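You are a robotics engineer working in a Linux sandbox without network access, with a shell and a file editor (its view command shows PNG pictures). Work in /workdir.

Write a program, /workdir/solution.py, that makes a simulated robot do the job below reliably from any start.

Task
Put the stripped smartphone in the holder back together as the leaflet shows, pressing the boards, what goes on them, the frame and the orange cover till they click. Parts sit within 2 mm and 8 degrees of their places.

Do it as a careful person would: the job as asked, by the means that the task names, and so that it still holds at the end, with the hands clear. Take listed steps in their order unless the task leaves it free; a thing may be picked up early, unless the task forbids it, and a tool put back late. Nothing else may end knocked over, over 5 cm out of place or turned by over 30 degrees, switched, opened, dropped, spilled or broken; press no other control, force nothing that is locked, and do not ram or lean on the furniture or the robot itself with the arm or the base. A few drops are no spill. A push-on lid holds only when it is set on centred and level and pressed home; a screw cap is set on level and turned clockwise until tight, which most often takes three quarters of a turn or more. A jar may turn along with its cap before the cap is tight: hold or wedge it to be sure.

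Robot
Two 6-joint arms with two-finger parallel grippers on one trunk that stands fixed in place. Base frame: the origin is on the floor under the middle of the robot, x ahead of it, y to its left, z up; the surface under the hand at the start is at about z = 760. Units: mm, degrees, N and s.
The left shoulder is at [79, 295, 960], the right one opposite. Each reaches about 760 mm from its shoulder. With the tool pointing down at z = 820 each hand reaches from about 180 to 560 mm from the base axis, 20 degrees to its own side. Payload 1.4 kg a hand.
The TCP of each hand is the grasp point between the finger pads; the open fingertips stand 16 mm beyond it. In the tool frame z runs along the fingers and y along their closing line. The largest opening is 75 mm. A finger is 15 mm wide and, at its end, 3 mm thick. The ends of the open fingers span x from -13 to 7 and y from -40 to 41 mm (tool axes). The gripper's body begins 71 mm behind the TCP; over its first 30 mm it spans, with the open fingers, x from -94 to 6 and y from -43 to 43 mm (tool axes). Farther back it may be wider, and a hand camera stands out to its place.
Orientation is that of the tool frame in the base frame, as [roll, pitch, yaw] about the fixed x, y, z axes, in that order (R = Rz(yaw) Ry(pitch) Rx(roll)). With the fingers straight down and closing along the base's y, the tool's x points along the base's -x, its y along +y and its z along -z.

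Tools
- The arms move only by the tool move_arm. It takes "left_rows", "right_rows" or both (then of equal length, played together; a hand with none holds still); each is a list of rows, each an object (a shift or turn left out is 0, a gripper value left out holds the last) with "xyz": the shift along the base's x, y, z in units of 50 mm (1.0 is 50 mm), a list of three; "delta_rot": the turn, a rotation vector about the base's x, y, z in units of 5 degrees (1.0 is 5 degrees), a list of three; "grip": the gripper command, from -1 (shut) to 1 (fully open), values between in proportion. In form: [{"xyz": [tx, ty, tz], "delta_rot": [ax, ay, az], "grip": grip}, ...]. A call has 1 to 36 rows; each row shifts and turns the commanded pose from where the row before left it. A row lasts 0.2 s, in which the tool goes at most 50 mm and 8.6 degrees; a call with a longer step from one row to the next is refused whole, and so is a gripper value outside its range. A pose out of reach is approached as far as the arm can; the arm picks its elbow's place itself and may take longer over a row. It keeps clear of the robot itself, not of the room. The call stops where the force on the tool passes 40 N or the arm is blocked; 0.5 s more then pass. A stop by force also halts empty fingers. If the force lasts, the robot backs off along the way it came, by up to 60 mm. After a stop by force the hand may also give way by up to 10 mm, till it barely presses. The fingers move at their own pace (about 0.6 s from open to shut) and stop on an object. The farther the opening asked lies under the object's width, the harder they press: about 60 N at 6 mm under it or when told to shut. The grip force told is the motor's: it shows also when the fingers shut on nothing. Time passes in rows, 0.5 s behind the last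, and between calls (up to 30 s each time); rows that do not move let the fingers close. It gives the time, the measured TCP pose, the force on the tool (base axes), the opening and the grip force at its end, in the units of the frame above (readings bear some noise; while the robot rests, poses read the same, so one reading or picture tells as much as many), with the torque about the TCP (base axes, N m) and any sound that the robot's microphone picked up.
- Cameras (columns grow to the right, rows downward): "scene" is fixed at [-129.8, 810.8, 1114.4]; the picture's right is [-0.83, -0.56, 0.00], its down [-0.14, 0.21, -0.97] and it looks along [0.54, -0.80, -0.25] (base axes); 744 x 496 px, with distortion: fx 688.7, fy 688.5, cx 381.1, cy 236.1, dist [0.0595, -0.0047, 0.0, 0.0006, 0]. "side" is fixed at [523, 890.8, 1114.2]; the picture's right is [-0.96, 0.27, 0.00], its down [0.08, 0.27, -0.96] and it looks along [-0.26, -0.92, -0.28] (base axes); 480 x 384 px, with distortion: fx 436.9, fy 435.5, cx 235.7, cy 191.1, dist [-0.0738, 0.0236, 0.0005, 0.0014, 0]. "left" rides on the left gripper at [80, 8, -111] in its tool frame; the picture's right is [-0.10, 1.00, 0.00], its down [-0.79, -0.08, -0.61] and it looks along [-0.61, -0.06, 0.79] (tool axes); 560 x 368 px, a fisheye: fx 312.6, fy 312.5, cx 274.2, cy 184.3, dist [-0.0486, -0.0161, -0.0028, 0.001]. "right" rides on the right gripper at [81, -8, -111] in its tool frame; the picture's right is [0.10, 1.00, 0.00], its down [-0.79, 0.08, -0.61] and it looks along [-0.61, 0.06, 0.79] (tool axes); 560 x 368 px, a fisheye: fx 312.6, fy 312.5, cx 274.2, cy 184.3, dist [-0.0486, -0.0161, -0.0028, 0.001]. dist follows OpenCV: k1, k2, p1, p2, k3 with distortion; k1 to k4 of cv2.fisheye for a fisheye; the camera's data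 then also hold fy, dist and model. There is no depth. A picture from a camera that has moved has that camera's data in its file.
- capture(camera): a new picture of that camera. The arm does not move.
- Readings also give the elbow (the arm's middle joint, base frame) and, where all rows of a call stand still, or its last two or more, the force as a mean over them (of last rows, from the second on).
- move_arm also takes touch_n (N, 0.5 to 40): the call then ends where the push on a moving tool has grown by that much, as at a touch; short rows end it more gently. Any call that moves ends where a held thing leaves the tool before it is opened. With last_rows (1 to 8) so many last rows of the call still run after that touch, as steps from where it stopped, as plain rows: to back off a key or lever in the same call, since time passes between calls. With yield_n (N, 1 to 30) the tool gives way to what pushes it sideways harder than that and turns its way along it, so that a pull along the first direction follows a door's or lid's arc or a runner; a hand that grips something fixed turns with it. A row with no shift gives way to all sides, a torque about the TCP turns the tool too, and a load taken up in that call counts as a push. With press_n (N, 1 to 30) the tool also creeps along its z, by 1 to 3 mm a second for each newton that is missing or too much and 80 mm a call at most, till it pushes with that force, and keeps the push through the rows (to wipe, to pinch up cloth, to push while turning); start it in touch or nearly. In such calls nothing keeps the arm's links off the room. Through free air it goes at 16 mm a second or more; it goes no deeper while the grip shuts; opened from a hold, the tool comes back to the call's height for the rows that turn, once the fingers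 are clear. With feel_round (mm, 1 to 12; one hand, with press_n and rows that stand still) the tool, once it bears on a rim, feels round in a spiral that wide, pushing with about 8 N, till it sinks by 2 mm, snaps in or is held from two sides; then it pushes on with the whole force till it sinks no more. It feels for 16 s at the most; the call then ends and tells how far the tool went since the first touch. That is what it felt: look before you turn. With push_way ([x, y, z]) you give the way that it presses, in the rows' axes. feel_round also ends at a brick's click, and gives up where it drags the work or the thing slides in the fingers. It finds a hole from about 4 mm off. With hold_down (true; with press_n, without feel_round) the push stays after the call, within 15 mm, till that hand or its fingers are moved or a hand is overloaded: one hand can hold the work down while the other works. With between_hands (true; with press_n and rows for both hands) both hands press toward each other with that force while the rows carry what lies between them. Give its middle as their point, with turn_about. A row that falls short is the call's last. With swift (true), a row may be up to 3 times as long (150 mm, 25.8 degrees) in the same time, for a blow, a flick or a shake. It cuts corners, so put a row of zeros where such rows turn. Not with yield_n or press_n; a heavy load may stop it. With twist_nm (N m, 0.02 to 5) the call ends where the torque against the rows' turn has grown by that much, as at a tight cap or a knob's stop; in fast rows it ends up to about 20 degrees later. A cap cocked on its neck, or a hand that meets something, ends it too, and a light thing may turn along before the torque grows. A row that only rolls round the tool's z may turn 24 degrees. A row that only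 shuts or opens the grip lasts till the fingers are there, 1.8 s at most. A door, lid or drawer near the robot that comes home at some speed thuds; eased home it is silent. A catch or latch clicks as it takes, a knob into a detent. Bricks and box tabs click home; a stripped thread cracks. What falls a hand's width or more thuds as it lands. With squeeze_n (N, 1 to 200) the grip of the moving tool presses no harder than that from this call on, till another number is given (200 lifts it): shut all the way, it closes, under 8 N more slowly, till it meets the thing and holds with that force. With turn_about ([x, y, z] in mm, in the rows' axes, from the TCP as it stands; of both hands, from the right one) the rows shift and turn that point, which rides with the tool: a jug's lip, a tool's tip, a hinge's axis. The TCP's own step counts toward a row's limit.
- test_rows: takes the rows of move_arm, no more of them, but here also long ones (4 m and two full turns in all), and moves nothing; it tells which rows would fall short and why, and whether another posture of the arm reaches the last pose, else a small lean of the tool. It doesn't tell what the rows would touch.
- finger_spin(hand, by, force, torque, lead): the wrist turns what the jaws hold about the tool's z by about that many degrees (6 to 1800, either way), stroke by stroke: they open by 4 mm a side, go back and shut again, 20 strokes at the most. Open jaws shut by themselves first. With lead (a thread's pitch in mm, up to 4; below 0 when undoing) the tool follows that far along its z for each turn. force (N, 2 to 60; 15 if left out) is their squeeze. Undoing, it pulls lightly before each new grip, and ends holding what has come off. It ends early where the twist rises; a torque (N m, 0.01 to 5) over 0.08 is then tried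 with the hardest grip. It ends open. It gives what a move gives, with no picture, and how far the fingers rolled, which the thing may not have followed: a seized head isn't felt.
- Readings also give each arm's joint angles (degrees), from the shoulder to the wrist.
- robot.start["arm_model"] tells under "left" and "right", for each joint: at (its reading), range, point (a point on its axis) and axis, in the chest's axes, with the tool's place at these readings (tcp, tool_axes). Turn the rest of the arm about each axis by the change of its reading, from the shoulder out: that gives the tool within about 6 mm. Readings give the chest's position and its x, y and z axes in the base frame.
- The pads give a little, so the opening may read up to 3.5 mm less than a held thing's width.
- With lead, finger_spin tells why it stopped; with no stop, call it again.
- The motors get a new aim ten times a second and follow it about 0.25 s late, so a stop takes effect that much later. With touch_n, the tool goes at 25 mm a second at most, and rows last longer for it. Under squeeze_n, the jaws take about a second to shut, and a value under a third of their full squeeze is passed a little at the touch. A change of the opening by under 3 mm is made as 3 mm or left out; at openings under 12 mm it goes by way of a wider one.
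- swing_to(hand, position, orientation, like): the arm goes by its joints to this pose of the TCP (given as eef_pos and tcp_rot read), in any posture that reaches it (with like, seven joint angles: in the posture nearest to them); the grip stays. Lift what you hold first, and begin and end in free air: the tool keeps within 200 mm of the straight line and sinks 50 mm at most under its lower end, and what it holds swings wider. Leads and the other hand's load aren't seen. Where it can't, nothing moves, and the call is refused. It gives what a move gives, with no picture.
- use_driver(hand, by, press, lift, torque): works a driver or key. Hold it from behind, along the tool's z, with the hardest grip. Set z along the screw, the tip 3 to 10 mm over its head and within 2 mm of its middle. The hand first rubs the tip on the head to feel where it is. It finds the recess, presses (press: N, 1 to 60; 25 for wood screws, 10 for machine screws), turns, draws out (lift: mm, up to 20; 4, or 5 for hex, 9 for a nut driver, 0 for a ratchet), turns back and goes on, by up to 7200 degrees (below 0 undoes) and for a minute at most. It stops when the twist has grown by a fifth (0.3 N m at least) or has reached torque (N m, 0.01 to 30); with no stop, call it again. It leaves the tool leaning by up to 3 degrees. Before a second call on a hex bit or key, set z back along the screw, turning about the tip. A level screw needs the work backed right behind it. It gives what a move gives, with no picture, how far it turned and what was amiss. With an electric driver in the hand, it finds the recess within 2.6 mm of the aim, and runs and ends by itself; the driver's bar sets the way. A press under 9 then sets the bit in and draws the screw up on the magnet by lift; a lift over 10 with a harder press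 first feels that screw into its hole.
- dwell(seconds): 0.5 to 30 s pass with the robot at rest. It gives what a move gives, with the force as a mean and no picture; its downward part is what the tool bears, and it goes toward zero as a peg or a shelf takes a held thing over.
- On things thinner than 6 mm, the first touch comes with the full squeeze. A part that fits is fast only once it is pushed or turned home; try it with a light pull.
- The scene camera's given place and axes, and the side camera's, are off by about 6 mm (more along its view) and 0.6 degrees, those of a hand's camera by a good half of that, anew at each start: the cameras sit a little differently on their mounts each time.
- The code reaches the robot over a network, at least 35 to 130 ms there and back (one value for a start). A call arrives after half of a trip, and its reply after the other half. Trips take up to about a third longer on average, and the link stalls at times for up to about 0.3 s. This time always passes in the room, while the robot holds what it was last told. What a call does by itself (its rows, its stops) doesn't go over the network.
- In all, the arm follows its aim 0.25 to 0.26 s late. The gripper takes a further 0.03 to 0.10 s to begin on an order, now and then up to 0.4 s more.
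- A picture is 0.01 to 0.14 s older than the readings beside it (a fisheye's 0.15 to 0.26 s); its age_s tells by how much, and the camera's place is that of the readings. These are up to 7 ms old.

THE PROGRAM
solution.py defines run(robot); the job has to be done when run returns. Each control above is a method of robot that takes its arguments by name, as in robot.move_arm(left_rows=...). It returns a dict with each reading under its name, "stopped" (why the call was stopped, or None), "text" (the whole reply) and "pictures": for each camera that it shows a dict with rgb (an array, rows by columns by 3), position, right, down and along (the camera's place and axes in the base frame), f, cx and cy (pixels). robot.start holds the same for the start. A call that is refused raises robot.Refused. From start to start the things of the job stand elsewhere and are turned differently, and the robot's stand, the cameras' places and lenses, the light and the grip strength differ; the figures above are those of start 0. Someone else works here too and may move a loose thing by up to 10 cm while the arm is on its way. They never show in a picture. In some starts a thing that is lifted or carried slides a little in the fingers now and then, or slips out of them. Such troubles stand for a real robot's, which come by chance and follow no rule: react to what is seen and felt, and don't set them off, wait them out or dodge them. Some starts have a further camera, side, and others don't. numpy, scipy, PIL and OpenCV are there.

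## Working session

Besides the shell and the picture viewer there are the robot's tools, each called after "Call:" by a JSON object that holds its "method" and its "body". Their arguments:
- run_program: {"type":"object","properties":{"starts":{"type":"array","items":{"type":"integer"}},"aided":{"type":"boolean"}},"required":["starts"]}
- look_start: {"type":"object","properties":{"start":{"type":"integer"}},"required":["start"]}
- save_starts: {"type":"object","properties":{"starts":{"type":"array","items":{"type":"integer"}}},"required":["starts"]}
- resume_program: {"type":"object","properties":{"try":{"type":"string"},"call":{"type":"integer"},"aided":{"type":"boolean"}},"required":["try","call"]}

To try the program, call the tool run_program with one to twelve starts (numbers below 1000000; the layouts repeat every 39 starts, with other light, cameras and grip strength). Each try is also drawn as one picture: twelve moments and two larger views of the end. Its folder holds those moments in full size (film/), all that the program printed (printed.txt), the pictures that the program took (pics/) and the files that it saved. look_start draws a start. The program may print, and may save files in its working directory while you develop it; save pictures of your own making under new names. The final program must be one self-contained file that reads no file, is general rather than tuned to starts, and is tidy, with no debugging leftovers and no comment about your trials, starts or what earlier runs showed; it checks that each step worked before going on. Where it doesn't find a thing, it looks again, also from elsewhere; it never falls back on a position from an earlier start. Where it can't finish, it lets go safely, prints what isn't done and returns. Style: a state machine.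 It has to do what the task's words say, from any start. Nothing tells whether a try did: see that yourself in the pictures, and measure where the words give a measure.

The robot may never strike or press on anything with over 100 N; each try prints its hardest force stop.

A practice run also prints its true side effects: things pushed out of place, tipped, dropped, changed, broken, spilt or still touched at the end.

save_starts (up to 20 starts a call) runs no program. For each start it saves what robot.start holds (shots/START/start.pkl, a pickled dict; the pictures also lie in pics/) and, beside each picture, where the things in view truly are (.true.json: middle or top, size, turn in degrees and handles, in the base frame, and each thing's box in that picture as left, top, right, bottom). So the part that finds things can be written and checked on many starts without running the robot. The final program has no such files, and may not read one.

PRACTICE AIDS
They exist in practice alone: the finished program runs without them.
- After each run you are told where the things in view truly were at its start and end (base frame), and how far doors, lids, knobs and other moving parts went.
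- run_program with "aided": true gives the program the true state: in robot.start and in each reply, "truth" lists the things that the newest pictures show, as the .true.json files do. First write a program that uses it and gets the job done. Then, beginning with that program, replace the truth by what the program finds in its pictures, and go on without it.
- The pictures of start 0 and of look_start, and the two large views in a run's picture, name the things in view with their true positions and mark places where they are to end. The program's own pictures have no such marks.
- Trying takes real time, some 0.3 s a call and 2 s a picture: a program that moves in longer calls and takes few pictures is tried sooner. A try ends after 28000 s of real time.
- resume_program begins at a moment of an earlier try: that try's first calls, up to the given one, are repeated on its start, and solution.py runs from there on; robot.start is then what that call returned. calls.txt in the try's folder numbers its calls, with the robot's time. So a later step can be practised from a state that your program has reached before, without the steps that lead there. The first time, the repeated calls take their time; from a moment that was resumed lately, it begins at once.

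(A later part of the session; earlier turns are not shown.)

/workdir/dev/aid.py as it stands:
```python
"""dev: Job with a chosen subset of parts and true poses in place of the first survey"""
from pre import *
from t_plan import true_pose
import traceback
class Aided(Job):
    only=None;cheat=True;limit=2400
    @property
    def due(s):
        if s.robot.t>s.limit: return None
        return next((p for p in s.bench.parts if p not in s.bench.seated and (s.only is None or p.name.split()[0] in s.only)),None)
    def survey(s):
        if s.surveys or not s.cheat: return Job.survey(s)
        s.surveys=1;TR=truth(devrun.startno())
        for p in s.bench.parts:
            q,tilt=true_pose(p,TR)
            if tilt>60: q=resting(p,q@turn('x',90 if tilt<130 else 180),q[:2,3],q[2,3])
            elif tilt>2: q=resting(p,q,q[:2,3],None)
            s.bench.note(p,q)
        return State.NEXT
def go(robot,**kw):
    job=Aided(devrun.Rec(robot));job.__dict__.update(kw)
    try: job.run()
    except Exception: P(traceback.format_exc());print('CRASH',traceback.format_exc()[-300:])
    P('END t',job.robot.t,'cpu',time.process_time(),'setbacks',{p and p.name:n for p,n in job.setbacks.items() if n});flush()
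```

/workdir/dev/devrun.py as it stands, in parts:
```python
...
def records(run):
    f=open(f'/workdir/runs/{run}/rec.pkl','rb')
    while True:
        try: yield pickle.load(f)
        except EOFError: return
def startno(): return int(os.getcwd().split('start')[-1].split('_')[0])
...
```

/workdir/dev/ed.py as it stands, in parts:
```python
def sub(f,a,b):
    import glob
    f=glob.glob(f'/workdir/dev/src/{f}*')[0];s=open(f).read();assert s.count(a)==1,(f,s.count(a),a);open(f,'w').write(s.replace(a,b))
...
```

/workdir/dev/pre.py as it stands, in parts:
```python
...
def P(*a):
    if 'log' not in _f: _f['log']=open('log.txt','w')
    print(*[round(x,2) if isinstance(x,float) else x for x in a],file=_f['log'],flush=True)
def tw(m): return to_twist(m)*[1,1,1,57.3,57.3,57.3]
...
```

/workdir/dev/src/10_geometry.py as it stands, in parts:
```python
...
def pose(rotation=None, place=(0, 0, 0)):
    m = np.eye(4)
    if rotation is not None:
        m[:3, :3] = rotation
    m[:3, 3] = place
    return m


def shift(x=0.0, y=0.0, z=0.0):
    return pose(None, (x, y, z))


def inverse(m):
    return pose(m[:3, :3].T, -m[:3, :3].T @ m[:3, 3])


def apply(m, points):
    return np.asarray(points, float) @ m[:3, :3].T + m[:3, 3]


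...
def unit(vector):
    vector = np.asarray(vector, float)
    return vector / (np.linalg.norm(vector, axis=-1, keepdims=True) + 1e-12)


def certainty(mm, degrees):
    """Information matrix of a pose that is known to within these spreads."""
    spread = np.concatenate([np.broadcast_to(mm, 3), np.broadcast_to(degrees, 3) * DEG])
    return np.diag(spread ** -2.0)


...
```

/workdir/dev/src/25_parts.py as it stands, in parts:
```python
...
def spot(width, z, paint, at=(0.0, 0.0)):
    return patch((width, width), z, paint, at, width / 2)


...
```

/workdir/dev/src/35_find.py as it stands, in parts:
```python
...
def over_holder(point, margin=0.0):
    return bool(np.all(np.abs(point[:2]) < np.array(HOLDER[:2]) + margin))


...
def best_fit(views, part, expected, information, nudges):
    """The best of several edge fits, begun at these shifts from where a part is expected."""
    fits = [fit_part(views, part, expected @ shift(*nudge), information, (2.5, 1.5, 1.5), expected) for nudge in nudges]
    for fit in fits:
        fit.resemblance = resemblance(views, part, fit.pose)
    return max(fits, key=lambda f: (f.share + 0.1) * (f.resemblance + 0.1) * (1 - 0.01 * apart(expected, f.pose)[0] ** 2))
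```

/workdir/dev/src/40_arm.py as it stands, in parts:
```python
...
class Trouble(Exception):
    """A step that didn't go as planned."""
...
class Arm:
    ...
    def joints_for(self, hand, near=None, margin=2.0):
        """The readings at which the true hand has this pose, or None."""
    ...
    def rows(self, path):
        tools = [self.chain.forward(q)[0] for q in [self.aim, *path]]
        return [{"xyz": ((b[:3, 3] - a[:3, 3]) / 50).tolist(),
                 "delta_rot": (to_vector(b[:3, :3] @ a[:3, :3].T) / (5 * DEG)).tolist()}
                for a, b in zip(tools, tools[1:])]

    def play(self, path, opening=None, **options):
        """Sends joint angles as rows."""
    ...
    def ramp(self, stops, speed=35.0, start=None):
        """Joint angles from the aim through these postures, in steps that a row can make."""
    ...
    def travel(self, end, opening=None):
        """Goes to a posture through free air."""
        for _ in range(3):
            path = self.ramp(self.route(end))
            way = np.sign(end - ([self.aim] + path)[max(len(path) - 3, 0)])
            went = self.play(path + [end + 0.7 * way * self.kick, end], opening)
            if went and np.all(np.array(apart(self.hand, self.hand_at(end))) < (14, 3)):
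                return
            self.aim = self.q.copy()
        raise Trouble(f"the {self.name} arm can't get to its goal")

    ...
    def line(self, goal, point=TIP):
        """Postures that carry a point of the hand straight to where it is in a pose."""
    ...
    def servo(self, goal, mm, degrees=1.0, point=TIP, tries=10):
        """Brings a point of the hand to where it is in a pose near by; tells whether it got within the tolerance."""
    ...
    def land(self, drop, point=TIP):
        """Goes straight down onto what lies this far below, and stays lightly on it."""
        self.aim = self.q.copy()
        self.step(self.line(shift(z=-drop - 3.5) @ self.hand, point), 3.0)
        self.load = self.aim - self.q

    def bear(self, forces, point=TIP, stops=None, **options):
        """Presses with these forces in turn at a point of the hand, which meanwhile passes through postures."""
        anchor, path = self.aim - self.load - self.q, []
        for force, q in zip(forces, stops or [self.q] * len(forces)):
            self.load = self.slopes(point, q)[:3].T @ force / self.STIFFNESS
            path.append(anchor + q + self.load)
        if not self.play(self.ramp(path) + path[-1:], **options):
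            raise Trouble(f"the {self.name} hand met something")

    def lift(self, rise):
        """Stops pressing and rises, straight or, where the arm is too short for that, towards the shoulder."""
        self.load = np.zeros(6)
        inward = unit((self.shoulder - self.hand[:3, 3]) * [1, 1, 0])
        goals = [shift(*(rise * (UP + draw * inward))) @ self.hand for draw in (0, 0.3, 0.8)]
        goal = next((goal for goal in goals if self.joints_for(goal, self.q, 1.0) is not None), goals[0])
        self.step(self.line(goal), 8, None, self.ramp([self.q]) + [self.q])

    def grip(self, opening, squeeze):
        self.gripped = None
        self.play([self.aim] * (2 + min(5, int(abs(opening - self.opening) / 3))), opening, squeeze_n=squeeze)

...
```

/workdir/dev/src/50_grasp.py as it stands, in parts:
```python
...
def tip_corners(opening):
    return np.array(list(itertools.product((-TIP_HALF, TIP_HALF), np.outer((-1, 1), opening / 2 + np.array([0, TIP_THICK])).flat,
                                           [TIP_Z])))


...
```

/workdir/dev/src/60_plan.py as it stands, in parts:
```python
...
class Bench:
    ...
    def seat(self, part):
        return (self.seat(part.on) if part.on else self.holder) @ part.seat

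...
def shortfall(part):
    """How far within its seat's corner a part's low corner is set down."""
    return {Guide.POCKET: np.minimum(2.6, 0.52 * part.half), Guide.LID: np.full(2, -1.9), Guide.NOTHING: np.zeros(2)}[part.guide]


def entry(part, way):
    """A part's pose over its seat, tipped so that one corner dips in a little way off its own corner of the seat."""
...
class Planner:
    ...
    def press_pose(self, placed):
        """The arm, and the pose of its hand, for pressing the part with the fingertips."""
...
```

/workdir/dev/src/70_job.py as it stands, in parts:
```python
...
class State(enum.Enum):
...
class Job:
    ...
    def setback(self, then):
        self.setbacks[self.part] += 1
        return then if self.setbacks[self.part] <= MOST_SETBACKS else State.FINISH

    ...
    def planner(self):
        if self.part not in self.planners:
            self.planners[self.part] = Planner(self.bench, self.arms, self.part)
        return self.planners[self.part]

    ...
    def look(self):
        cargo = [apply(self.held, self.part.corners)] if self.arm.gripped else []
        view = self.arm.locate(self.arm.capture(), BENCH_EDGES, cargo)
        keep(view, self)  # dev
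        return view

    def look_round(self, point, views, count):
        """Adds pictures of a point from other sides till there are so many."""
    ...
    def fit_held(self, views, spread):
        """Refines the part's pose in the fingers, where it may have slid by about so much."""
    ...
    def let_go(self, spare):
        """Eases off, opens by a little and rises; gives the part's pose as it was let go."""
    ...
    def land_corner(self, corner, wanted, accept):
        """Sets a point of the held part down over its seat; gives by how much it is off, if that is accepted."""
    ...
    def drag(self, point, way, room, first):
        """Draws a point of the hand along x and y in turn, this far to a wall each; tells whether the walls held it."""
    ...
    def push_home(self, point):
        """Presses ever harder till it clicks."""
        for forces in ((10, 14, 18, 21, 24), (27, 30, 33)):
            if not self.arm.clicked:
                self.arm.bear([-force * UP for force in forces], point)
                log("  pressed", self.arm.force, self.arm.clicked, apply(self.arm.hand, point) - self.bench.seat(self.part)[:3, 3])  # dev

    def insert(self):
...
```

```bash
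cd /workdir/dev/src; cat 70_job*; cat ../pre.py ../devrun.py ../ed.py ../lg
```

```text
# ---------------------------------------------------------------- the job

class State(enum.Enum):
    CALIBRATE, SURVEY, NEXT, EXAMINE, PLAN, PICK, LAY_DOWN, INSERT, CHECK, PRESS, RECOVER, FINISH, DONE = range(13)


SQUEEZE = 45
NUDGES = np.array([(0, 0, 0), (2, 0, 0), (-2, 0, 0), (0, 2, 0), (0, -2, 0), (2, 2, 0), (2, -2, 0), (-2, 2, 0), (-2, -2, 0)], float)
DRAG_LOAD = 4.0
MOST_SETBACKS = 12
SURVEY_STOPS = (((-90, 0, 0, 0), (-70, 110, 0, -10), (-70, 250, 15, -10), (-150, 260, 0, -15), (-150, 100, -20, -15),
                 (-40, 30, -30, 20)),
                ((-150, 20, 20, -10), (-20, 80, -45, 0), (10, 190, -20, 5), (-20, 310, 20, 0), (-130, 330, 30, -10),
                 (-160, 180, 0, -20)))      # the left hand's x, y, bearing and lean


class Job:
    """The state machine: each state is a method that returns the next one."""

    def __init__(self, robot):
        self.robot, self.bench = robot, Bench()
        self.arms = [Arm(robot, name) for name in ("left", "right")]
        self.planners, self.setbacks = {}, Counter()
        self.part = self.hold = None
        self.held = None        # the part's pose in the hand
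        self.examined = False       # whether the part's lie has been seen from near by
        self.lost_at = None     # where to look first for a part whose place is unknown
        self.shunned = []
        self.surveys = 0
        self.views = []

    def run(self):
        state = State.CALIBRATE
        while state is not State.DONE:
            log(f"== {state.name} {self.part and self.part.name} t {self.robot.t} cpu {time.process_time():.0f}")  # dev
            try:
                state = getattr(self, state.name.lower())()
            except (Trouble, self.robot.Refused) as trouble:
                log("TROUBLE", trouble, self.arm.reply["stopped"])  # dev
                state = self.setback(State.RECOVER) if state is not State.FINISH else State.DONE
        left = [part.name for part in self.bench.parts if part not in self.bench.seated]
        print("Not done: " + ", ".join(left) if left else "The phone is assembled.")

    def setback(self, then):
        self.setbacks[self.part] += 1
        return then if self.setbacks[self.part] <= MOST_SETBACKS else State.FINISH

    @property
    def planner(self):
        if self.part not in self.planners:
            self.planners[self.part] = Planner(self.bench, self.arms, self.part)
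        return self.planners[self.part]

    @property
    def due(self):
        return next((part for part in self.bench.parts if part not in self.bench.seated), None)

    # -- looking

    def use(self, arm):
        if arm is not self.arm:
            self.arm.park()
        self.arm = arm
        return arm

    def look(self):
        cargo = [apply(self.held, self.part.corners)] if self.arm.gripped else []
        view = self.arm.locate(self.arm.capture(), BENCH_EDGES, cargo)
        keep(view, self)  # dev
        return view

    def look_round(self, point, views, count):
        """Adds pictures of a point from other sides till there are so many."""
        def cost(option):
            effort, arm, _, sight = option
            nearest = max((sight @ unit(view.eye - point) for view in views), default=0)
            return effort + 3 * (arm is not self.arm) + 0.15 * max(0, 38 - math.acos(min(nearest, 1)) / DEG)

        while len(views) < count:
            options = viewpoints(self.arms, point, 31 if over_holder(point, 45) else 14)
            if not options:
                raise Trouble("there is nowhere to look from")
            _, arm, q, _ = min(options, key=cost)
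            self.use(arm).travel(q, FULL_OPENING)
            views = views + [self.look()]
        return views

    def others(self, parts):
        return [KNOB_CORNERS] + [silhouette(part, placed) for part, placed in self.bench.poses.items() if part not in parts]

    def spot(self, views, expected, reach):
        """The part's pose, if it lies as expected and within reach of there."""
        part, middle = self.part, apply(expected, self.part.middle)
        if over_holder(middle):
            nudges = [(x, y, 0) for x, y in itertools.product((-2, 0, 2), repeat=2)]
            fit = best_fit(views, part, expected, certainty((2, 2, 0.4), (2, 2, 5)), nudges)
            log("  spot on holder", fit.share, fit.resemblance, tw(inverse(expected) @ fit.pose))  # dev
            return fit.pose if fit.share > 0.3 else None
        plans = plans_about(views, part, middle, reach, self.others([part]))
        swings = np.linspace(-1, 1, 5) * min(16, 2 * reach)
        find = plans and search(plans, part, middle, reach, swings, expected, apply(expected, part.corners)[:, 2].min())
        log("  spot", find and find.score, find and tw(inverse(expected) @ find.pose))  # dev
        return fit_lying(views, part, find.pose) if find and find.score > 0.3 else None

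    def fit_held(self, views, spread):
        """Refines the part's pose in the fingers, where it may have slid by about so much."""
        axis = self.hold.grasp.grip.axis
        mm, degrees = np.array([spread, spread, 0.25]), np.array([0.6, 0.6, 0.8])
        mm[axis], degrees[axis] = 0.3, 1.5
        nudges = np.outer((0, -1, 1, -2, 2) if spread > 1 else (0,), spread * np.eye(3)[1 - axis])
        fit = best_fit([self.arm.inside(view) for view in views], self.part, self.held, certainty(mm, degrees), nudges)
        log(f"  held share {fit.share:.2f} like {fit.resemblance:.2f}", tw(inverse(self.held) @ fit.pose))  # dev
        self.held = fit.pose
        views[-1].part = views[-1].hand @ self.held  # dev
        return fit

    def tour(self, arm, stops):
        """Pictures over an arm's side of the bench, with the fingers at several openings."""
        views = []
        for x, y, bearing, lean in stops:
            postures = (arm.reach(hand_pose((x, y * arm.side, 100), bearing * arm.side, lean + more)) for more in (0, 10, 20, 30))
            q = next((q for q in postures if q is not None), None)
            if q is not None:
                self.use(arm).travel(q, (70, 20, 45)[len(views) % 3])
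                views.append(arm.capture())
        return views

    # -- states: finding things

    def calibrate(self):
        """Finds the mat, and learns how each hand and its camera truly stand."""
        pictures = self.robot.start["pictures"]
        height = min(apply(arm.reading, TIP)[2] for arm in self.arms) * 0 + 766
        mat = find_mat([View(picture) for picture in pictures.values()], height)
        for arm in self.arms[::-1]:
            arm.base = inverse(mat)
            arm.park()
        for arm in self.arms:
            views = self.tour(arm, SURVEY_STOPS[0])
            arm.find_mount(views)
            self.views += [arm.locate(view, BENCH_EDGES) for view in views]
        for view in self.views: keep(view, self)  # dev
        return State.SURVEY

    def survey(self):
        """Looks for all loose parts over the whole bench."""
        bench = self.bench
        if self.surveys:
            self.views = [arm.locate(view, BENCH_EDGES) for arm in sorted(self.arms, key=lambda arm: arm is not self.arm)
                          for view in self.tour(arm, SURVEY_STOPS[self.surveys % 2])]
            for view in self.views: keep(view, self)  # dev
        self.surveys += 1
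        loose = [part for part in bench.parts if part not in bench.seated]
        found = take_stock(self.views, loose, [HOLDER_CORNERS] + self.others(loose), self.shunned)
        for part in loose:
            if part in found:
                log(f"  found {part.name} {found[part].score:.2f} {found[part].level}", tw(found[part].pose))  # dev
                bench.note(part, found[part].pose)
        self.lost_at, self.examined = None, False
        return State.NEXT

    def next(self):
        if self.part is not self.due:
            self.part, self.examined = self.due, False
        if self.part is None:
            return State.FINISH
        return State.PLAN if self.part in self.bench.poses else self.setback(State.SURVEY)

    def examine(self):
        """Looks at the part from near by, or for it round where it was last."""
        part, bench = self.part, self.bench
        point = apply(bench.poses[part], part.middle) if part in bench.poses else self.lost_at
        views = self.look_round(point, [], 2)
        find = take_stock(views, [part], self.others([part]), self.shunned).get(part)
        bench.poses.pop(part, None)
        if not find:
            return self.setback(State.SURVEY)
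        placed = fit_lying(views, part, find.pose)
        log(f"  examined {find.score:.2f} {find.level}", tw(placed))  # dev
        middle = apply(placed, part.middle)
        self.examined = np.linalg.norm(middle - point) < 30
        views[-1].part = placed  # dev
        bench.note(part, placed)
        return State.PLAN if self.examined else self.setback(State.PLAN)

    def plan(self):
        """Chooses the next move of the part or, if it is hemmed in, of a neighbour."""
        part, bench = self.part, self.bench
        placed = bench.poses[part]
        if not self.examined and placed[2, 2] < math.cos(1.5 * DEG):
            return State.EXAMINE
        self.hold = self.planner.next_move(aside=part is not self.due)
        if self.hold:
            log("  hold", self.hold.kind, round(self.hold.cost, 1), self.hold.grasp.grip.middle, self.hold.settled is not None and tw(self.hold.settled))  # dev
            return State.PICK
        gaps = {other: gap_to(apply(placed, part.skirt), [(there, other.blocks)]) + 5 * self.setbacks[other]
                for other, there in bench.poses.items() if other is not part and other not in bench.seated}
        if part is self.due and min(gaps.values(), default=math.inf) < 20:
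            self.setbacks[part] += 1
            self.part, self.examined = min(gaps, key=gaps.get), False
            return self.setback(State.PLAN)
        return self.setback(State.EXAMINE if part is self.due else State.NEXT)

    # -- states: moving things

    def pick(self):
        part, hold = self.part, self.hold
        arm, grasp, placed = self.use(hold.arm), hold.grasp, hold.turned
        arm.travel(arm.joints_for(shift(z=HOVER) @ placed @ grasp.hand), hold.opening)
        views = [self.look()]
        placed = self.spot(views, placed, 8)
        if placed is None:
            return self.setback(State.EXAMINE)
        self.bench.poses[part] = placed
        if self.planner.pick_cost(hold, placed)[0] == math.inf:
            return self.setback(State.PLAN)
        top = apply(placed, part.corners)[:, 2].max()
        rise = top + 2.5 - apply(placed @ grasp.hand, tip_corners(hold.opening))[:, 2].min()
        arm.servo(shift(z=rise) @ placed @ grasp.hand, (1.5, 1.5, 2), 1.5)
        views.append(self.look())
        fit = best_fit(views[-1:], part, placed, lying(placed, 0.03, 0.05 if lies_flat(placed) else 2), NUDGES[:5] * 0.6)
        log(f"  near share {fit.share:.2f} like {fit.resemblance:.2f}", tw(inverse(placed) @ fit.pose))  # dev
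        placed = fit.pose
        views[-1].part = placed  # dev
        there = arm.servo(placed @ grasp.hand, (1.2, 1.2, 0.45), 1.2)
        log("  at grasp", there, arm.count, tw(inverse(placed @ grasp.hand) @ arm.hand), arm.q / DEG)  # dev
        self.held = inverse(grasp.hand)
        self.held[[0, 2], 3] = (inverse(arm.hand) @ placed)[[0, 2], 3]
        arm.clicked = False
        arm.grip(0, SQUEEZE)
        log("  shut", arm.opening - grasp.grip.width)  # dev
        if arm.reply["stopped"] or arm.squeeze < 15 or not -3.6 < arm.opening - grasp.grip.width < 1.2:
            arm.grip(hold.opening, 10)
            self.planner.blame(hold)
            return self.setback(State.RECOVER)
        arm.gripped = arm.opening
        del self.bench.poses[part]
        arm.lift(HOVER)
        self.fit_held([self.look()], 1.2)
        return State.INSERT if hold.laid is None else State.LAY_DOWN

    def let_go(self, spare):
        """Eases off, opens by a little and rises; gives the part's pose as it was let go."""
        arm, width = self.arm, self.hold.grasp.grip.width
        arm.bear([-1.5 * UP], self.held[:3, 3])
        placed = arm.hand @ self.held
        arm.grip(min(width + spare, FULL_OPENING), 10)
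        log("  opened", arm.opening - width)  # dev
        arm.lift(18)
        return placed

    def lay_down(self):
        part, hold, arm = self.part, self.hold, self.arm
        if hold.laid is None:
            self.hold = hold = self.planner.lay_down([replace(hold, cost=0.0)])
            if hold is None:
                raise Trouble("there is no room to lay the part down")
        hand = hold.laid @ hold.grasp.hand
        arm.travel(arm.joints_for(shift(z=HOVER) @ hand))
        self.look()
        arm.servo(shift(z=6) @ hand, (3, 3, 2), 2)
        arm.land(apply(arm.hand @ self.held, part.corners)[:, 2].min())
        middle = apply(self.let_go(hold.opening - hold.grasp.grip.width), part.middle)
        self.bench.poses[part] = resting(part, hold.settled, middle, 0.0)
        self.examined = hold.grasp.laying is None or abs(hold.grasp.lean) < 45
        return State.NEXT

    def land_corner(self, corner, wanted, accept):
        """Sets a point of the held part down over its seat; gives by how much it is off, if that is accepted."""
        part, arm, goal = self.part, self.arm, self.bench.seat(self.part)
        bias = np.zeros(2)
        arm.servo(shift(z=part.rim + 4.5) @ goal @ wanted @ inverse(self.held), (1.5, 1.5, 2), 1.2, apply(self.held, corner))
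        self.views = self.views[-1:] + [self.look()]
        self.fit_held(self.views, 1.2)
        for _ in range(3):
            point = apply(self.held, corner)
            arm.servo(goal @ shift(*bias, part.rim + 1.6) @ wanted @ inverse(self.held), (0.7, 0.7, 1.1),
                      np.clip(30 / part.radius, 0.35, 1), point)
            hover = apply(inverse(goal) @ arm.hand, point) - apply(wanted, corner)  # dev
            arm.land(apply(inverse(goal) @ arm.hand, point)[2], point)
            view = self.look()
            placed = view.part = inverse(goal) @ view.hand @ self.held
            miss = apply(placed, corner) - apply(wanted, corner)
            view.part = goal @ placed  # dev
            log("  landed", arm.count, hover, "->", miss, f"yaw {heading(placed):.1f}")  # dev
            if accept(miss[:2], heading(placed)):
                return miss[:2]
            bias -= 0.5 * np.clip(miss[:2], -2, 2)
            arm.lift(part.rim + 2.5 - miss[2])
        return None

    def drag(self, point, way, room, first):
        """Draws a point of the hand along x and y in turn, this far to a wall each; tells whether the walls held it."""
        arm, axes = self.arm, self.bench.seat(self.part)[:3, :3]
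        start, pull = apply(arm.hand, point), np.array([0, 0, -DRAG_LOAD])
        arm.bear([axes @ pull], point)
        for axis in (first, 1 - first):
            trace = []  # dev
            for force in (2.2, 3.2, 4.2, 5.2, 6.2):
                pull[axis] = way[axis] * force
                arm.bear([axes @ pull], point)
                beyond = way * (axes.T @ (apply(arm.hand, point) - start))[:2] - room
                trace.append(beyond[axis])  # dev
                if beyond.max() > 5.5 or beyond.min() < -room.max() - 4:
                    log("  slid", axis, np.array(trace), beyond)  # dev
                    return False
                if beyond[axis] > (2.8 if force < 5 else 0.5):
                    break
            log("  dragged", axis, np.array(trace))  # dev
            pull[axis] = way[axis] * 2.0
        arm.bear([axes @ pull], point)
        return True

    def seek(self, way, first):
        """One try at getting the held part into its seat; tells whether it seems to be in."""
        part, arm, goal = self.part, self.arm, self.bench.seat(self.part)
        inward, short = way * part.guide.value, np.abs(shortfall(part))
        if part.guide is Guide.NOTHING:
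            return self.land_corner(np.zeros(3), np.eye(4), lambda miss, yaw: np.abs(miss).max() < 1.3
                                    and abs(yaw) * DEG * part.radius < 0.7) is not None
        corner = np.array([*way * part.half, 0])
        miss = self.land_corner(corner, entry(part, way), lambda miss, _: np.all((inward * miss < short - 0.6) & (inward * miss > -2.6)))
        point = apply(self.held, corner)
        if miss is None or not self.drag(point, inward, short - inward * miss, first):
            return False
        view = self.look()
        view.part = view.hand @ self.held  # dev
        off = (apply(inverse(goal) @ view.hand, point) - corner) * [*inward, 1]
        log("  cornered", way, off, f"yaw {heading(inverse(goal) @ view.hand @ self.held):.1f}")  # dev
        if off[:2].min() < -1.5 or off[:2].max() > 2.2:
            return False
        if part.clicks or not part.small:
            level = pose(goal[:3, :3], apply(arm.hand, point) - goal[:3, :3] @ corner - 0.5 * UP) @ inverse(self.held)
            stops = arm.line(level, point)
            arm.bear([goal[:3, :3] @ [*2.5 * inward, -7]] * len(stops), point, stops)
            arm.bear([-7 * UP, -10 * UP], self.held[:3, 3])
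            view = self.look()
            view.part = view.hand @ self.held  # dev
            off = to_twist(inverse(goal) @ view.hand @ self.held)
            log("  level", tw(inverse(goal) @ view.hand @ self.held))  # dev
            return arm.clicked or np.abs(off[:2]).max() < 2.0
        return True

    def push_home(self, point):
        """Presses ever harder till it clicks."""
        for forces in ((10, 14, 18, 21, 24), (27, 30, 33)):
            if not self.arm.clicked:
                self.arm.bear([-force * UP for force in forces], point)
                log("  pressed", self.arm.force, self.arm.clicked, apply(self.arm.hand, point) - self.bench.seat(self.part)[:3, 3])  # dev

    def insert(self):
        part, hold, arm, goal = self.part, self.hold, self.arm, self.bench.seat(self.part)
        arm.travel(arm.joints_for(shift(z=part.rim + 10) @ goal @ hold.grasp.hand))
        self.views = [self.look()]
        log("  q", arm.q / DEG)  # dev
        for attempt in range(5):
            first = attempt % 2 if part.guide is Guide.POCKET else 0
            if self.seek(hold.ways[attempt % len(hold.ways)], first) or arm.clicked:
                if part.clicks:
                    self.push_home(self.held[:3, 3])
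                if arm.clicked or not part.clicks or attempt:
                    self.bench.poses[part] = self.let_go(2.5)
                    return State.CHECK
            arm.lift(part.rim + 5)
        self.planner.blame(hold)
        return self.setback(State.LAY_DOWN)

    def check(self):
        """Sees how the part lies after it was let go over its seat."""
        part, arm, goal = self.part, self.arm, self.bench.seat(self.part)
        if not arm.clicked or DEV_CHECK:  # dev
         if True:  # dev
            arm.grip(min(self.hold.grasp.grip.width + 40, FULL_OPENING), SQUEEZE)
            self.views = self.look_round(apply(goal, part.middle), [self.look()], 2)
            nudges = [(x, y, 0) for x, y in itertools.product((-2, 0, 2), repeat=2)] + [(0, 0, 2)]
            fit = best_fit(self.views, part, goal, certainty(1.5, 6), nudges)
            off = np.abs(to_twist(inverse(goal) @ fit.pose))
            log(f"  check share {fit.share:.2f} like {fit.resemblance:.2f}", tw(inverse(goal) @ fit.pose))  # dev
            for view in self.views: view.part = fit.pose  # dev
            self.bench.poses[part] = fit.pose
            if arm.clicked: pass  # dev
            elif part.clicks and off[:2].max() < 1.8 and self.setbacks[part] % 2 == 0:
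                return State.PRESS
            elif part.clicks or off[:2].max() > 1.6 or off[2] > 1.2 or off[3:5].max() > 7 * DEG:
                self.examined = True
                self.planner.blame(self.hold)
                return self.setback(State.PLAN if fit.share > 0.35 else State.EXAMINE)
        self.bench.poses[part] = goal
        self.bench.seated.append(part)
        return State.NEXT

    def press(self):
        """Presses the part home with the fingertips."""
        part = self.part
        option = self.planner.press_pose(self.bench.seat(part))
        if option:
            arm, hand, point = option
            self.use(arm).travel(arm.joints_for(shift(z=8) @ hand), part.press_opening)
            self.look()
            arm.servo(shift(z=3.5) @ hand, (1, 1, 1.2), 1, point)
            arm.clicked = False
            arm.land(apply(arm.hand, point)[2] - apply(hand, point)[2], point)
            self.push_home(point)
            arm.lift(18)
        return State.CHECK if self.arm.clicked else self.setback(State.CHECK)

    def recover(self):
        """Gets the hand free after something went wrong."""
        part, arm = self.part, self.arm
        if arm.gripped and arm.clicked:
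            self.let_go(2.5)
            return State.CHECK
        if part and part not in self.bench.poses:
            self.lost_at = apply(arm.hand, TIP) * [1, 1, 0]
        if apply(arm.hand, TIP)[2] < 45:
            arm.lift(15)
        if arm.gripped:
            self.planner.blame(self.hold)
            self.hold = replace(self.hold, laid=None)
            return State.LAY_DOWN
        return State.EXAMINE if part else State.CALIBRATE

    def finish(self):
        """Lets go of whatever is held, low over the bench, and clears the hands away."""
        arm = self.arm
        if arm.gripped:
            self.lay_down()
        arm.park()
        return State.DONE


def run(robot):
    Job(robot).run()
import sys; sys.path.insert(0,'/workdir/dev')
import devrun,pickle,time
from truth import truth
S=devrun.load(); globals().update({k:v for k,v in S.__dict__.items() if not k.startswith('__')})
np.set_printoptions(precision=2,suppress=True,linewidth=200)
_f={}
def P(*a):
    if 'log' not in _f: _f['log']=open('log.txt','w')
    print(*[round(x,2) if isinstance(x,float) else x for x in a],file=_f['log'],flush=True)
def tw(m): return to_twist(m)*[1,1,1,57.3,57.3,57.3]
OUT=[]
def flush(n=0):
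    if 'v' not in _f: _f['v']=open('views2.pkl','wb')
    while len(OUT)>n: v=OUT.pop(0);pickle.dump({k:x for k,x in v.__dict__.items() if k not in('tints','fit','free')}|{'free':np.packbits(v.free),'share':v.fit.share,'matched':v.fit.matched},_f['v'])
    _f['v'].flush()
def keep(v,job):
    v.tag=(job.arm.name,job.part and job.part.name);v.n=getattr(v,'n',job.robot.n);v.held=job.held if job.arm.gripped else None;v.mount=job.arm.mount;OUT.append(v);flush(3)
    if v.fit.share<.45: P('  (bench share',v.fit.share,v.fit.matched,'call',v.n,')')
S.log,S.keep,S.tw,S.time,S.DEV_CHECK=P,keep,tw,time,False
def loadviews(run):
    f=open(f'/workdir/runs/{run}/views2.pkl','rb');out=[]
    while True:
        try: d=pickle.load(f)
        except EOFError: return out
        v=View.__new__(View);v.__dict__.update(d);v.free=np.unpackbits(v.free).reshape(v.rgb.shape[:2])>0;out.append(v)
"""dev harness: loads src/*.py into one namespace, records every call"""
import glob,pickle,os,time,sys,traceback
sys.path.insert(0,'/workdir/dev')
def load(d='/workdir/dev/src'):
    import types
    m=types.ModuleType('sol');sys.modules['sol']=m
    for f in sorted(glob.glob(d+'/*.py')): exec(compile(open(f).read(),f,'exec'),m.__dict__)
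    return m
class Rec:
    def __init__(s,robot):
        s.robot=robot;s.start=robot.start;s.Refused=robot.Refused;s.n=0;s.f=open('rec.pkl','wb');s.put('start',{},robot.start);s.t=0;s.truth=robot.start.get('truth')
    def put(s,name,kw,r): pickle.dump((name,kw,r),s.f);s.f.flush()
    def __getattr__(s,name):
        def call(**kw):
            s.n+=1
            try: r=getattr(s.robot,name)(**kw)
            except s.Refused as e: s.put(name,kw,{'refused':str(e)}); raise
            s.t=r.get('t',s.t);s.put(name,kw,r)
            if r.get('truth'): s.truth=r['truth']
            return r
        return call
def records(run):
    f=open(f'/workdir/runs/{run}/rec.pkl','rb')
    while True:
        try: yield pickle.load(f)
        except EOFError: return
def startno(): return int(os.getcwd().split('start')[-1].split('_')[0])
class Stub:
    def __init__(s,start): s.start={k:v for k,v in start.items()}
def sub(f,a,b):
    import glob
    f=glob.glob(f'/workdir/dev/src/{f}*')[0];s=open(f).read();assert s.count(a)==1,(f,s.count(a),a);open(f,'w').write(s.replace(a,b))
def cut(f,a,b,new=''):
    """replace from marker a up to (not including) marker b"""
    import glob
    f=glob.glob(f'/workdir/dev/src/{f}*')[0];s=open(f).read();assert s.count(a)==1,(f,s.count(a),a);i=s.index(a);j=s.index(b,i+1) if b else len(s);open(f,'w').write(s[:i]+new+s[j:])
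#!/bin/bash
# lg RUN [from-regex] [lines]
sed -n "/${2:-CALIB}/,\$p" /workdir/runs/$1/log.txt | grep -v "== NEXT" | sed 's/ cpu [0-9]*//; s/  */ /g; s/\[ /[/g' | head -${3:-400}
```

```bash
cd /workdir/dev; cat > stops.py <<'E'
"""stops.py RUNGLOB: list stopped calls"""
import sys,glob,numpy as np,devrun
np.set_printoptions(precision=1,suppress=True,linewidth=200)
for d in sorted(glob.glob('/workdir/runs/'+sys.argv[1])):
    run=d.split('/')[-1];prev=None
    try:
      for n,(name,kw,r) in enumerate(devrun.records(run)):
        if name=='move_arm' and r.get('stopped'):
            a='left' if 'left_rows' in kw else 'right';rows=kw[a+'_rows']
            print(run,n,a,len(rows),'grip',rows[0].get('grip'),r['stopped'][:90],'| F',np.array(r[a+'_force']),'prevF',np.array(prev[a+'_force']),'q',np.array(r[a+'_joint angles']),'w',r[a+'_width'])
        if name in('move_arm','start') and 'refused' not in r: prev=r
    except Exception as e: print(run,e)
E
python3 stops.py '02[23]_start*'
```

```text
023_start44 66 right 6 grip None stopped in row 6 (right hand): the arm was blocked; the commanded pose is now the measured | F [0.4 0.6 3.1] prevF [-0.9 -0.3  8.6] q [ 26.7  52.7   0.   70.2  28.2 102.5  25.3] w 5.8
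023_start44 140 left 6 grip None stopped in row 6 (left hand): the arm was blocked; the commanded pose is now the measured  | F [-2.2  0.2  1.9] prevF [ 3.1 -1.7  9.8] q [ 16.6  67.5   0.   51.3  50.3  57.9 109.8] w 49.0
023_start44 193 right 3 grip None stopped in row 3 (right hand): the force on the tool passed its limit at 40 N (the reading | F [-0.1 -0.2 -0.6] prevF [-2.4 -0.8 -1.6] q [ 27.8  20.3   0.  138.1 -15.8  97.3  13.2] w 16.0
023_start44 306 right 4 grip None stopped in row 4 (right hand): the arm was blocked (hand on something outside); the comman | F [-4.3  0.4  2. ] prevF [-1.   1.2 20.4] q [ 18.7  64.4   0.   47.8  52.9  54.7 -65.2] w 6.1
023_start44 333 right 8 grip None stopped in row 8 (right hand): the arm was blocked (hand on something outside); the comman | F [-0.3  0.7  2.2] prevF [-0.4 -1.2  0.9] q [ 13.3  65.9   0.   52.9  53.4  59.7 106.9] w 6.1
023_start44 369 right 8 grip None stopped in row 8 (right hand): the arm was blocked (hand on something outside); the comman | F [-2.   0.1  2. ] prevF [-1.9 -1.4  0.1] q [ 13.   64.5   0.   55.7  51.1  60.1 107. ] w 5.8
023_start44 406 right 4 grip None stopped in row 4 (right hand): the arm was blocked (hand on something outside); the comman | F [-9.4 -1.8  2.4] prevF [-2.6 -0.8 21.2] q [ 17.2  67.2   0.   44.   63.   74.8 109.6] w 6.1
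023_start44 441 right 8 grip None stopped in row 8 (right hand): the arm was blocked (hand on something outside); the comman | F [-2.8 -0.4  1.3] prevF [1.4 0.8 0.3] q [ 13.   65.2   0.   54.8  51.7  59.3 107. ] w 6.1
023_start44 483 right 4 grip None stopped in row 4 (right hand): the arm was blocked (hand on something outside); the comman | F [-11.4  -2.5   1.7] prevF [-0.8  0.2 22. ] q [ 16.6  68.2   0.   42.5  64.1  73.3 108.8] w 5.8
023_start44 524 right 4 grip None stopped in row 4 (right hand): the arm was blocked; the commanded pose is now the measured | F [-4.7 -0.9  3.5] prevF [-2.8  1.6 21.7] q [ 18.5  65.5   0.   46.   53.7  52.6 -65.1] w 6.1
023_start44 560 right 8 grip None stopped in row 8 (right hand): the arm was blocked; the commanded pose is now the measured | F [-0.1  0.2  1.9] prevF [ 0.7 -0.7  0.8] q [ 13.2  65.5   0.   53.5  53.1  60.  106.4] w 6.1
023_start44 604 right 4 grip None stopped in row 4 (right hand): the arm was blocked (hand on something outside); the comman | F [-10.3  -2.2   1.6] prevF [ 3.2  1.5 22. ] q [ 16.7  68.3   0.   42.3  64.3  73.6 109. ] w 6.1
023_start46 297 right 7 grip -1.0 stopped in row 1 (right hand): the force on the tool passed its limit at 40 N (the reading | F [ 2.8  1.3 -0.6] prevF [ 0.4 -0.3 -0.2] q [46.1 48.4  0.  78.7 48.7 87.6 71.6] w 8.2
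023_start47 439 left 6 grip -1.0 stopped in row 1 (left hand): the force on the tool passed its limit at 40 N (the readings | F [ 1.8 -1.5  2.3] prevF [ 2.2 -0.8 -0.3] q [ 22.2  54.9   0.   65.4  41.8  93.9 -70.9] w 0.0
023_start49 293 right 7 grip None stopped in row 7 (right hand): the arm was blocked (hand on something outside); the comman | F [1.2 0.2 2.3] prevF [ 1.6 -2.9 16.3] q [ 24.9  48.1   0.   78.4  53.7  86.4 113.6] w 6.0
023_start62 117 left 4 grip None stopped in row 4 (left hand): the arm was blocked (hand on something outside); the command | F [ 1.7 -2.3  3.9] prevF [-0.8  1.5 23.3] q [ 34.6  58.5   0.   57.1  61.1  79.8 -53.2] w 49.1
```

```bash
cd /workdir/dev; cat > /tmp/s.py <<'E'
import sys;sys.path.insert(0,'/workdir/dev')
import devrun,numpy as np
np.set_printoptions(precision=2,suppress=True,linewidth=200)
for run,ns in (('023_start44',(192,193)),('023_start46',(296,297)),('023_start47',(438,439)),('023_start44',(66,))):
    for n,(name,kw,r) in enumerate(devrun.records(run)):
        if n in ns:
            a='left' if 'left_rows' in kw else 'right'
            print(run,n,r['stopped'],r[a+'_eef_pos'],r[a+'_tcp_rot'],r[a+'_width'],r[a+'_grasp_force'],r['t'],r.get('heard'))
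            if n==66: print([ (np.array(x['xyz'])*50,np.array(x['delta_rot'])*5) for x in kw[a+'_rows']])
E
python3 /tmp/s.py; grep -n -B6 -A3 "shut" /workdir/runs/023_start47/log.txt | tail -32;  grep -B6 -A3 "shut -1.6" /workdir/runs/023_start46/log.txt | head -30; ls /workdir/runs/023_start47; cat /workdir/runs/023_start47/printed.txt | head
```

```text
145-== PLAN headphone module t 571.4 cpu 25
146-  hold ('left', 0, -90, 0) -7.5 (0, 0) [-150.   -100.      0.     -0.      0.    120.01]
147-== PICK headphone module t 571.4 cpu 27
148-  spot on holder 0.67 0.79 [ 0.68  0.06  0.02 -0.86  0.02  0.51]
149-  spot on holder 0.7 0.73 [ 0.07  0.05 -0.01  0.25 -0.3   1.56]
150-  at grasp True 2 [-0.09  0.47 -0.27 -0.16 -0.14 -0.01] [ 22.09  55.42  65.58  41.37  93.86 -70.8 ]
151:  shut -7.9
152-== RECOVER headphone module t 587.9 cpu 27
153-== EXAMINE headphone module t 589.7 cpu 27
154-  examined 2.20 -6.0 [-220.37 -356.81   -6.     -0.     -0.      3.67]
--
179-  hold ('left', 0, -90, 3) -1.6 (0, 0) False
180-== PICK headphone module t 647.4 cpu 47
181-  spot 1.64 [ 0.58 -5.73  0.    0.    0.    5.6 ]
182-  (bench share 0.41 161.92 call 481 )
183-  spot 1.55 [ 0.72 -1.39  0.    0.   -0.   -0.04]
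184-  at grasp True 2 [ 0.4  -0.41  0.05 -0.05 -0.1  -0.31] [ 37.59  46.35  86.45  21.62 104.73  29.49]
185:  shut 0.4
186-  held share 0.18 like 0.30 [ 0.   -0.01  0.02 -0.24  0.   -0.  ]
187-== INSERT headphone module t 677.0 cpu 48
188-  q [ 10.7   68.11  35.31  69.01  58.33 -81.01]
--
222-== PLAN headphone module t 807.0 cpu 55
223-  hold ('right', 1, 0, 6) -1.5 (0, 0) [-170. -100.    0.    0.    0.    0.]
224-== PICK headphone module t 807.0 cpu 57
225-  spot 2.7 [ 0.   -0.19  4.2   0.    0.    0.  ]
226-  spot 2.54 [ 0.   -2.02  1.32 -0.04 -0.    0.  ]
227-  at grasp True 3 [ 0.17 -0.57  0.19  0.21 -0.07  0.14] [ 25.51  38.06 115.86  11.19  60.04 111.66]
228:  shut -12.9
229-== RECOVER headphone module t 832.1 cpu 58
230-== EXAMINE headphone module t 834.0 cpu 58
231-  examined 1.29 16.5 [ 12.75 -30.5   16.5   -0.    -0.     1.2 ]
== PLAN vibration motor t 367.9 cpu 22
  hold ('right', 0, -90, 0) -5.2 (0, 0) False
== PICK vibration motor t 367.9 cpu 22
  spot 1.64 [-0.82 -0.33 -0.   -0.   -0.   13.76]
  spot 0.7 [ 0.29  0.16 -0.    0.    0.    5.4 ]
  at grasp True 7 [ 0.36 -0.49 -0.45  0.19  0.13 -0.21] [46.19 48.76 78.93 48.51 87.7  71.61]
  shut -1.65
  held share 0.18 like 0.13 [-0.02 -0.33  0.01  0.04 -0.   -0.  ]
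== INSERT vibration motor t 386.8 cpu 23
  q [ 16.78  51.89  65.52  58.65  87.86 107.66]
calls.txt
film
film.png
log.txt
pics
printed.txt
rec.pkl
solution.py
views2.pkl
Not done: headphone module, selfie camera, earpiece, vibration motor, charging board, logic board, sim reader, shield can, wide camera, main camera, loudspeaker, battery, link strip, connector clip, mid frame, rear coverTraceback (most recent call last):
  File "/tmp/s.py", line 8, in <module>
    print(run,n,r['stopped'],r[a+'_eef_pos'],r[a+'_tcp_rot'],r[a+'_width'],r[a+'_grasp_force'],r['t'],r.get('heard'))
                             ~^^^^^^^^^^^^^^
KeyError: 'right_eef_pos'
```

```bash
cd /workdir/dev; sed -i "s/if n in ns:/if n in ns and name=='move_arm':/" /tmp/s.py; python3 /tmp/s.py; sed -n 295,299p /workdir/runs/023_start46/calls.txt | cut -c1-200
```

```text
023_start44 193 stopped in row 3 (right hand): the force on the tool passed its limit at 40 N (the readings are from after the stop); the commanded pose is now the measured one [392.1, -138.0, 784.9] [177.1, 37.9, -168.9] 16.0 0.1 259.1 None
023_start46 296 None [337.3, 59.0, 792.9] [175.7, -1.0, 154.7] 19.7 0.1 383.7 None
023_start46 297 stopped in row 1 (right hand): the force on the tool passed its limit at 40 N (the readings are from after the stop); the commanded pose is now the measured one [338.6, 59.8, 796.7] [175.3, -1.0, 154.7] 8.2 0.0 384.6 None
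023_start47 438 None [576.8, 147.4, 804.6] [162.1, 2.2, 87.4] 14.8 0.0 584.8 None
023_start47 439 stopped in row 1 (left hand): the force on the tool passed its limit at 40 N (the readings are from after the stop); the commanded pose is now the measured one [577.0, 145.8, 809.7] [161.9, 2.3, 87.2] 0.0 46.1 585.8 None
023_start44 66 stopped in row 6 (right hand): the arm was blocked; the commanded pose is now the measured one [558.3, -68.7, 806.9] [177.7, 31.1, 177.6] 5.8 55.5 86.1 snap
[(array([0.52, 0.25, 0.27]), array([ 0.06, -0.12, -0.01])), (array([-16.43,  -7.48, -17.14]), array([-1.63,  3.74,  0.14])), (array([-17.01,  -7.77, -15.81]), array([-1.62,  3.74,  0.13])), (array([-13.08,  -5.99, -10.97]), array([-1.21,  2.81,  0.09])), (array([-13.32,  -6.11, -10.2 ]), array([-1.21,  2.81,  0.08])), (array([0., 0., 0.]), array([0., 0., 0.]))]
295 382.5 s move_arm
296 383.7 s move_arm
297 384.6 s move_arm
298 386.8 s move_arm
299 386.9 s capture
```

```bash
cd /workdir/dev; python3 - <<'E'
from ed import *
sub('40','''        """Goes to a posture through free air."""
''','''        """Goes to a posture through free air."""
        if end is None:
            raise Trouble(f"the {self.name} arm doesn't reach that far")
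''')
sub('40','''        if not self.play(self.ramp(path) + path[-1:], **options):
            raise Trouble(f"the {self.name} hand met something")
''','''        if not self.play(self.ramp(path) + path[-1:]):
            raise Trouble(f"the {self.name} hand met something")
''')
sub('40','stops=None, **options):','stops=None):')
sub('70','''                self.arm.bear([-force * UP for force in forces], point)
''','''                try:
                    self.arm.bear([-force * UP for force in forces], point)
                except Trouble as trouble:      # the arm takes a firm push for being blocked, and eases off
                    if isinstance(trouble, Dropped):
                        raise
                    return
''')
E
cat > exp1.py <<'E'
"""pocket experiment"""
from pre import *
import aid
class X(aid.Aided):
    floor=0
    def tipz(s,hand,op): return apply(hand,tip_corners(op))[:,2].min()
    def pick(s):
        part,hold=s.part,s.hold
        if not part.small and part.name!='loudspeaker' or hold.laid is not None or part.on_stand or over_holder(hold.turned[:3,3]): return Job.pick(s)
        arm,grasp,placed=s.use(hold.arm),hold.grasp,hold.turned
        arm.travel(arm.joints_for(shift(z=HOVER)@placed@grasp.hand),hold.opening)
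        placed=s.spot([s.look()],placed,8)
        if placed is None: return s.setback(State.EXAMINE)
        arm.servo(shift(z=4)@placed@grasp.hand,(1.2,1.2,2),1.5)
        v=s.look();z0=s.tipz(arm.hand,hold.opening)-placed[2,3]
        arm.land(z0);a=s.tipz(arm.hand,hold.opening)-placed[2,3];f=arm.force
        v=s.look();b=s.tipz(v.hand,hold.opening)-placed[2,3]
        arm.bear([-5*UP]);c=s.tipz(arm.hand,hold.opening)-placed[2,3];v=s.look();d=s.tipz(v.hand,hold.opening)-placed[2,3]
        P('  MAT touch: model',a,'seen',b,'| 5N model',c,'seen',d,'F',f,arm.force,'at',placed[:3,3],'lean',grasp.lean)
        arm.lift(10);hold.turned=placed
        return Job.pick(s)
    def pic(s,label,goal,corner=None):
        v=s.look();v.part=v.hand@s.held;rel=inverse(goal)@v.part
        ray=unit(v.part[:3,3]-v.eye)
        P('   ',label,'mid',tw(rel),'corner',None if corner is None else apply(rel,corner)-corner,'tips z',s.tipz(inverse(goal)@v.hand,s.arm.opening),'model',(inverse(goal)@s.arm.hand@s.held)[:3,3],'n',v.n)
        return v,rel,ray
    def insert(s):
        part,hold,arm,goal=s.part,s.hold,s.arm,s.bench.seat(s.part)
        if not part.small or s.setbacks[part]: return Job.insert(s)
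        bay=shift(0,-20,FLOOR_Z)
        arm.travel(arm.joints_for(shift(z=10)@bay@hold.grasp.hand));s.views=[s.look()];s.fit_held(s.views,1.2)
        arm.servo(shift(z=3)@bay@inverse(s.held),(2,2,1.5),.6,s.held[:3,3])
        arm.land((arm.hand@s.held)[2,3]-FLOOR_Z,s.held[:3,3]);zs=[]
        for f in (0,4,8):
            if f: arm.bear([-f*UP]*2,s.held[:3,3])
            v,rel,ray=s.pic(f'BAY {f}N',bay);zs.append(apply(rel,part.corners)[:,2].min())
        P('  depth',np.array(zs),'ray',ray,'lean',hold.grasp.lean,'axis',hold.grasp.grip.axis,'bearing',hold.grasp.bearing)
        s.fit_held([v],.5)
        dz=np.mean(zs[:2]);s.held=inverse(v.hand)@shift(*(-ray*dz/ray[2]))@v.hand@s.held
        arm.lift(12)
        arm.travel(arm.joints_for(shift(z=part.rim+10)@goal@hold.grasp.hand));s.views=[s.look()]
        for k,way in enumerate(hold.ways[:3]):
            short=shortfall(part);corner=np.array([*way*part.half,0]);P('  WAY',way)
            miss=s.land_corner(corner,entry(part,way),lambda miss,_:np.all((way*miss<short-.6)&(way*miss>-2.6)))
            point=apply(s.held,corner)
            if miss is not None and s.drag(point,way,short-way*miss,k%2):
                s.pic('cornered',goal,corner)
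                level=pose(goal[:3,:3],apply(arm.hand,point)-goal[:3,:3]@corner-.5*UP)@inverse(s.held);stops=arm.line(level,point)
                arm.bear([[*2.5*way,-5]]*len(stops),point,stops);arm.bear([[*3*way,-5]]*2,s.held[:3,3])
                s.pic('level',goal)
                arm.bear([[*-2*way,-4],[*-3.5*way,-4],[*-3.5*way,-4]],s.held[:3,3]);v,_,_=s.pic('reverse',goal)
                s.fit_held([v],.5)
            if arm.clicked: s.bench.poses[part]=s.let_go(2.5);return State.CHECK
            arm.lift(part.rim+5)
        # level drop with a known miss, then rub
        off=hold.ways[0]*[1.0,1.2]*(-1)
        arm.servo(shift(*off,part.rim+1.6)@goal@inverse(s.held),(.5,.5,1.1),.7,s.held[:3,3]);arm.land(part.rim+1.6,s.held[:3,3]);s.pic('offset',goal)
        s.let_go(2.5);rel=s.chk('dropped')
        for k in range(2):
            if abs(rel[2])<.5 and np.abs(rel[3:5]).max()<3 and not part.clicks or arm.clicked: break
            a,hand,point=s.planner.press_pose(goal);hand=shift(rel[0],rel[1],rel[2])@hand
            s.use(a).travel(a.joints_for(shift(z=8)@hand),0);s.look();a.servo(shift(z=3.5)@hand,(1,1,1.2),1,point);a.land(3.5,point)
            w=-np.sign(rel[:2])*(np.abs(rel[:2])>.3);p0=apply(a.hand,point);tr=[]
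            for f in (1.5,2.5,3.5,4.5):
                a.bear([[*(f*w),-4]],point);tr.append((apply(a.hand,point)-p0))
                if np.linalg.norm(tr[-1][:2])>5: break
            v=s.look();P('  RUB',w,np.array(tr).round(1).tolist(),'seen',apply(v.hand,point)-p0,'point',point,'n',v.n)
            a.bear([[0,0,-3]],point)
            if part.clicks: s.push_home(point)
            a.lift(18);arm=a;rel=s.chk('rubbed')
        s.bench.poses[part]=goal;s.bench.seated.append(part);return State.NEXT
    def chk(s,label):
        part,goal=s.part,s.bench.seat(s.part);s.arm.grip(50,SQUEEZE)
        s.views=s.look_round(apply(goal,part.middle),[s.look()],2)
        nudges=[(x,y,0) for x,y in itertools.product((-2,0,2),repeat=2)]+[(0,0,2)]
        fit=best_fit(s.views,part,goal,certainty(1.5,6),nudges);rel=tw(inverse(goal)@fit.pose)
        for v in s.views: v.part=fit.pose
        P(f'  CHK {label} {fit.share:.2f} {fit.resemblance:.2f}',rel,'n',[v.n for v in s.views]);return rel
def go(robot,**kw):
    aid.Aided=X;aid.go(robot,**kw)
E
cat > /workdir/solution.py <<'E'
import sys; sys.path.insert(0,'/workdir/dev')
import exp1
def run(robot):
    s=exp1.devrun.startno()%39
    only={4:'headphone selfie',10:'earpiece vibration',1:'headphone earpiece',5:'selfie vibration',17:'earpiece headphone',23:'headphone selfie',9:'vibration selfie',
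     27:'logic sim shield',28:'logic wide main',13:'charging loudspeaker',8:'logic sim main',25:'logic shield wide'}[s]
    exp1.go(robot,only=only.split(),limit=400)
E
python3 -c "import exp1"
```

```text
(no output)
```

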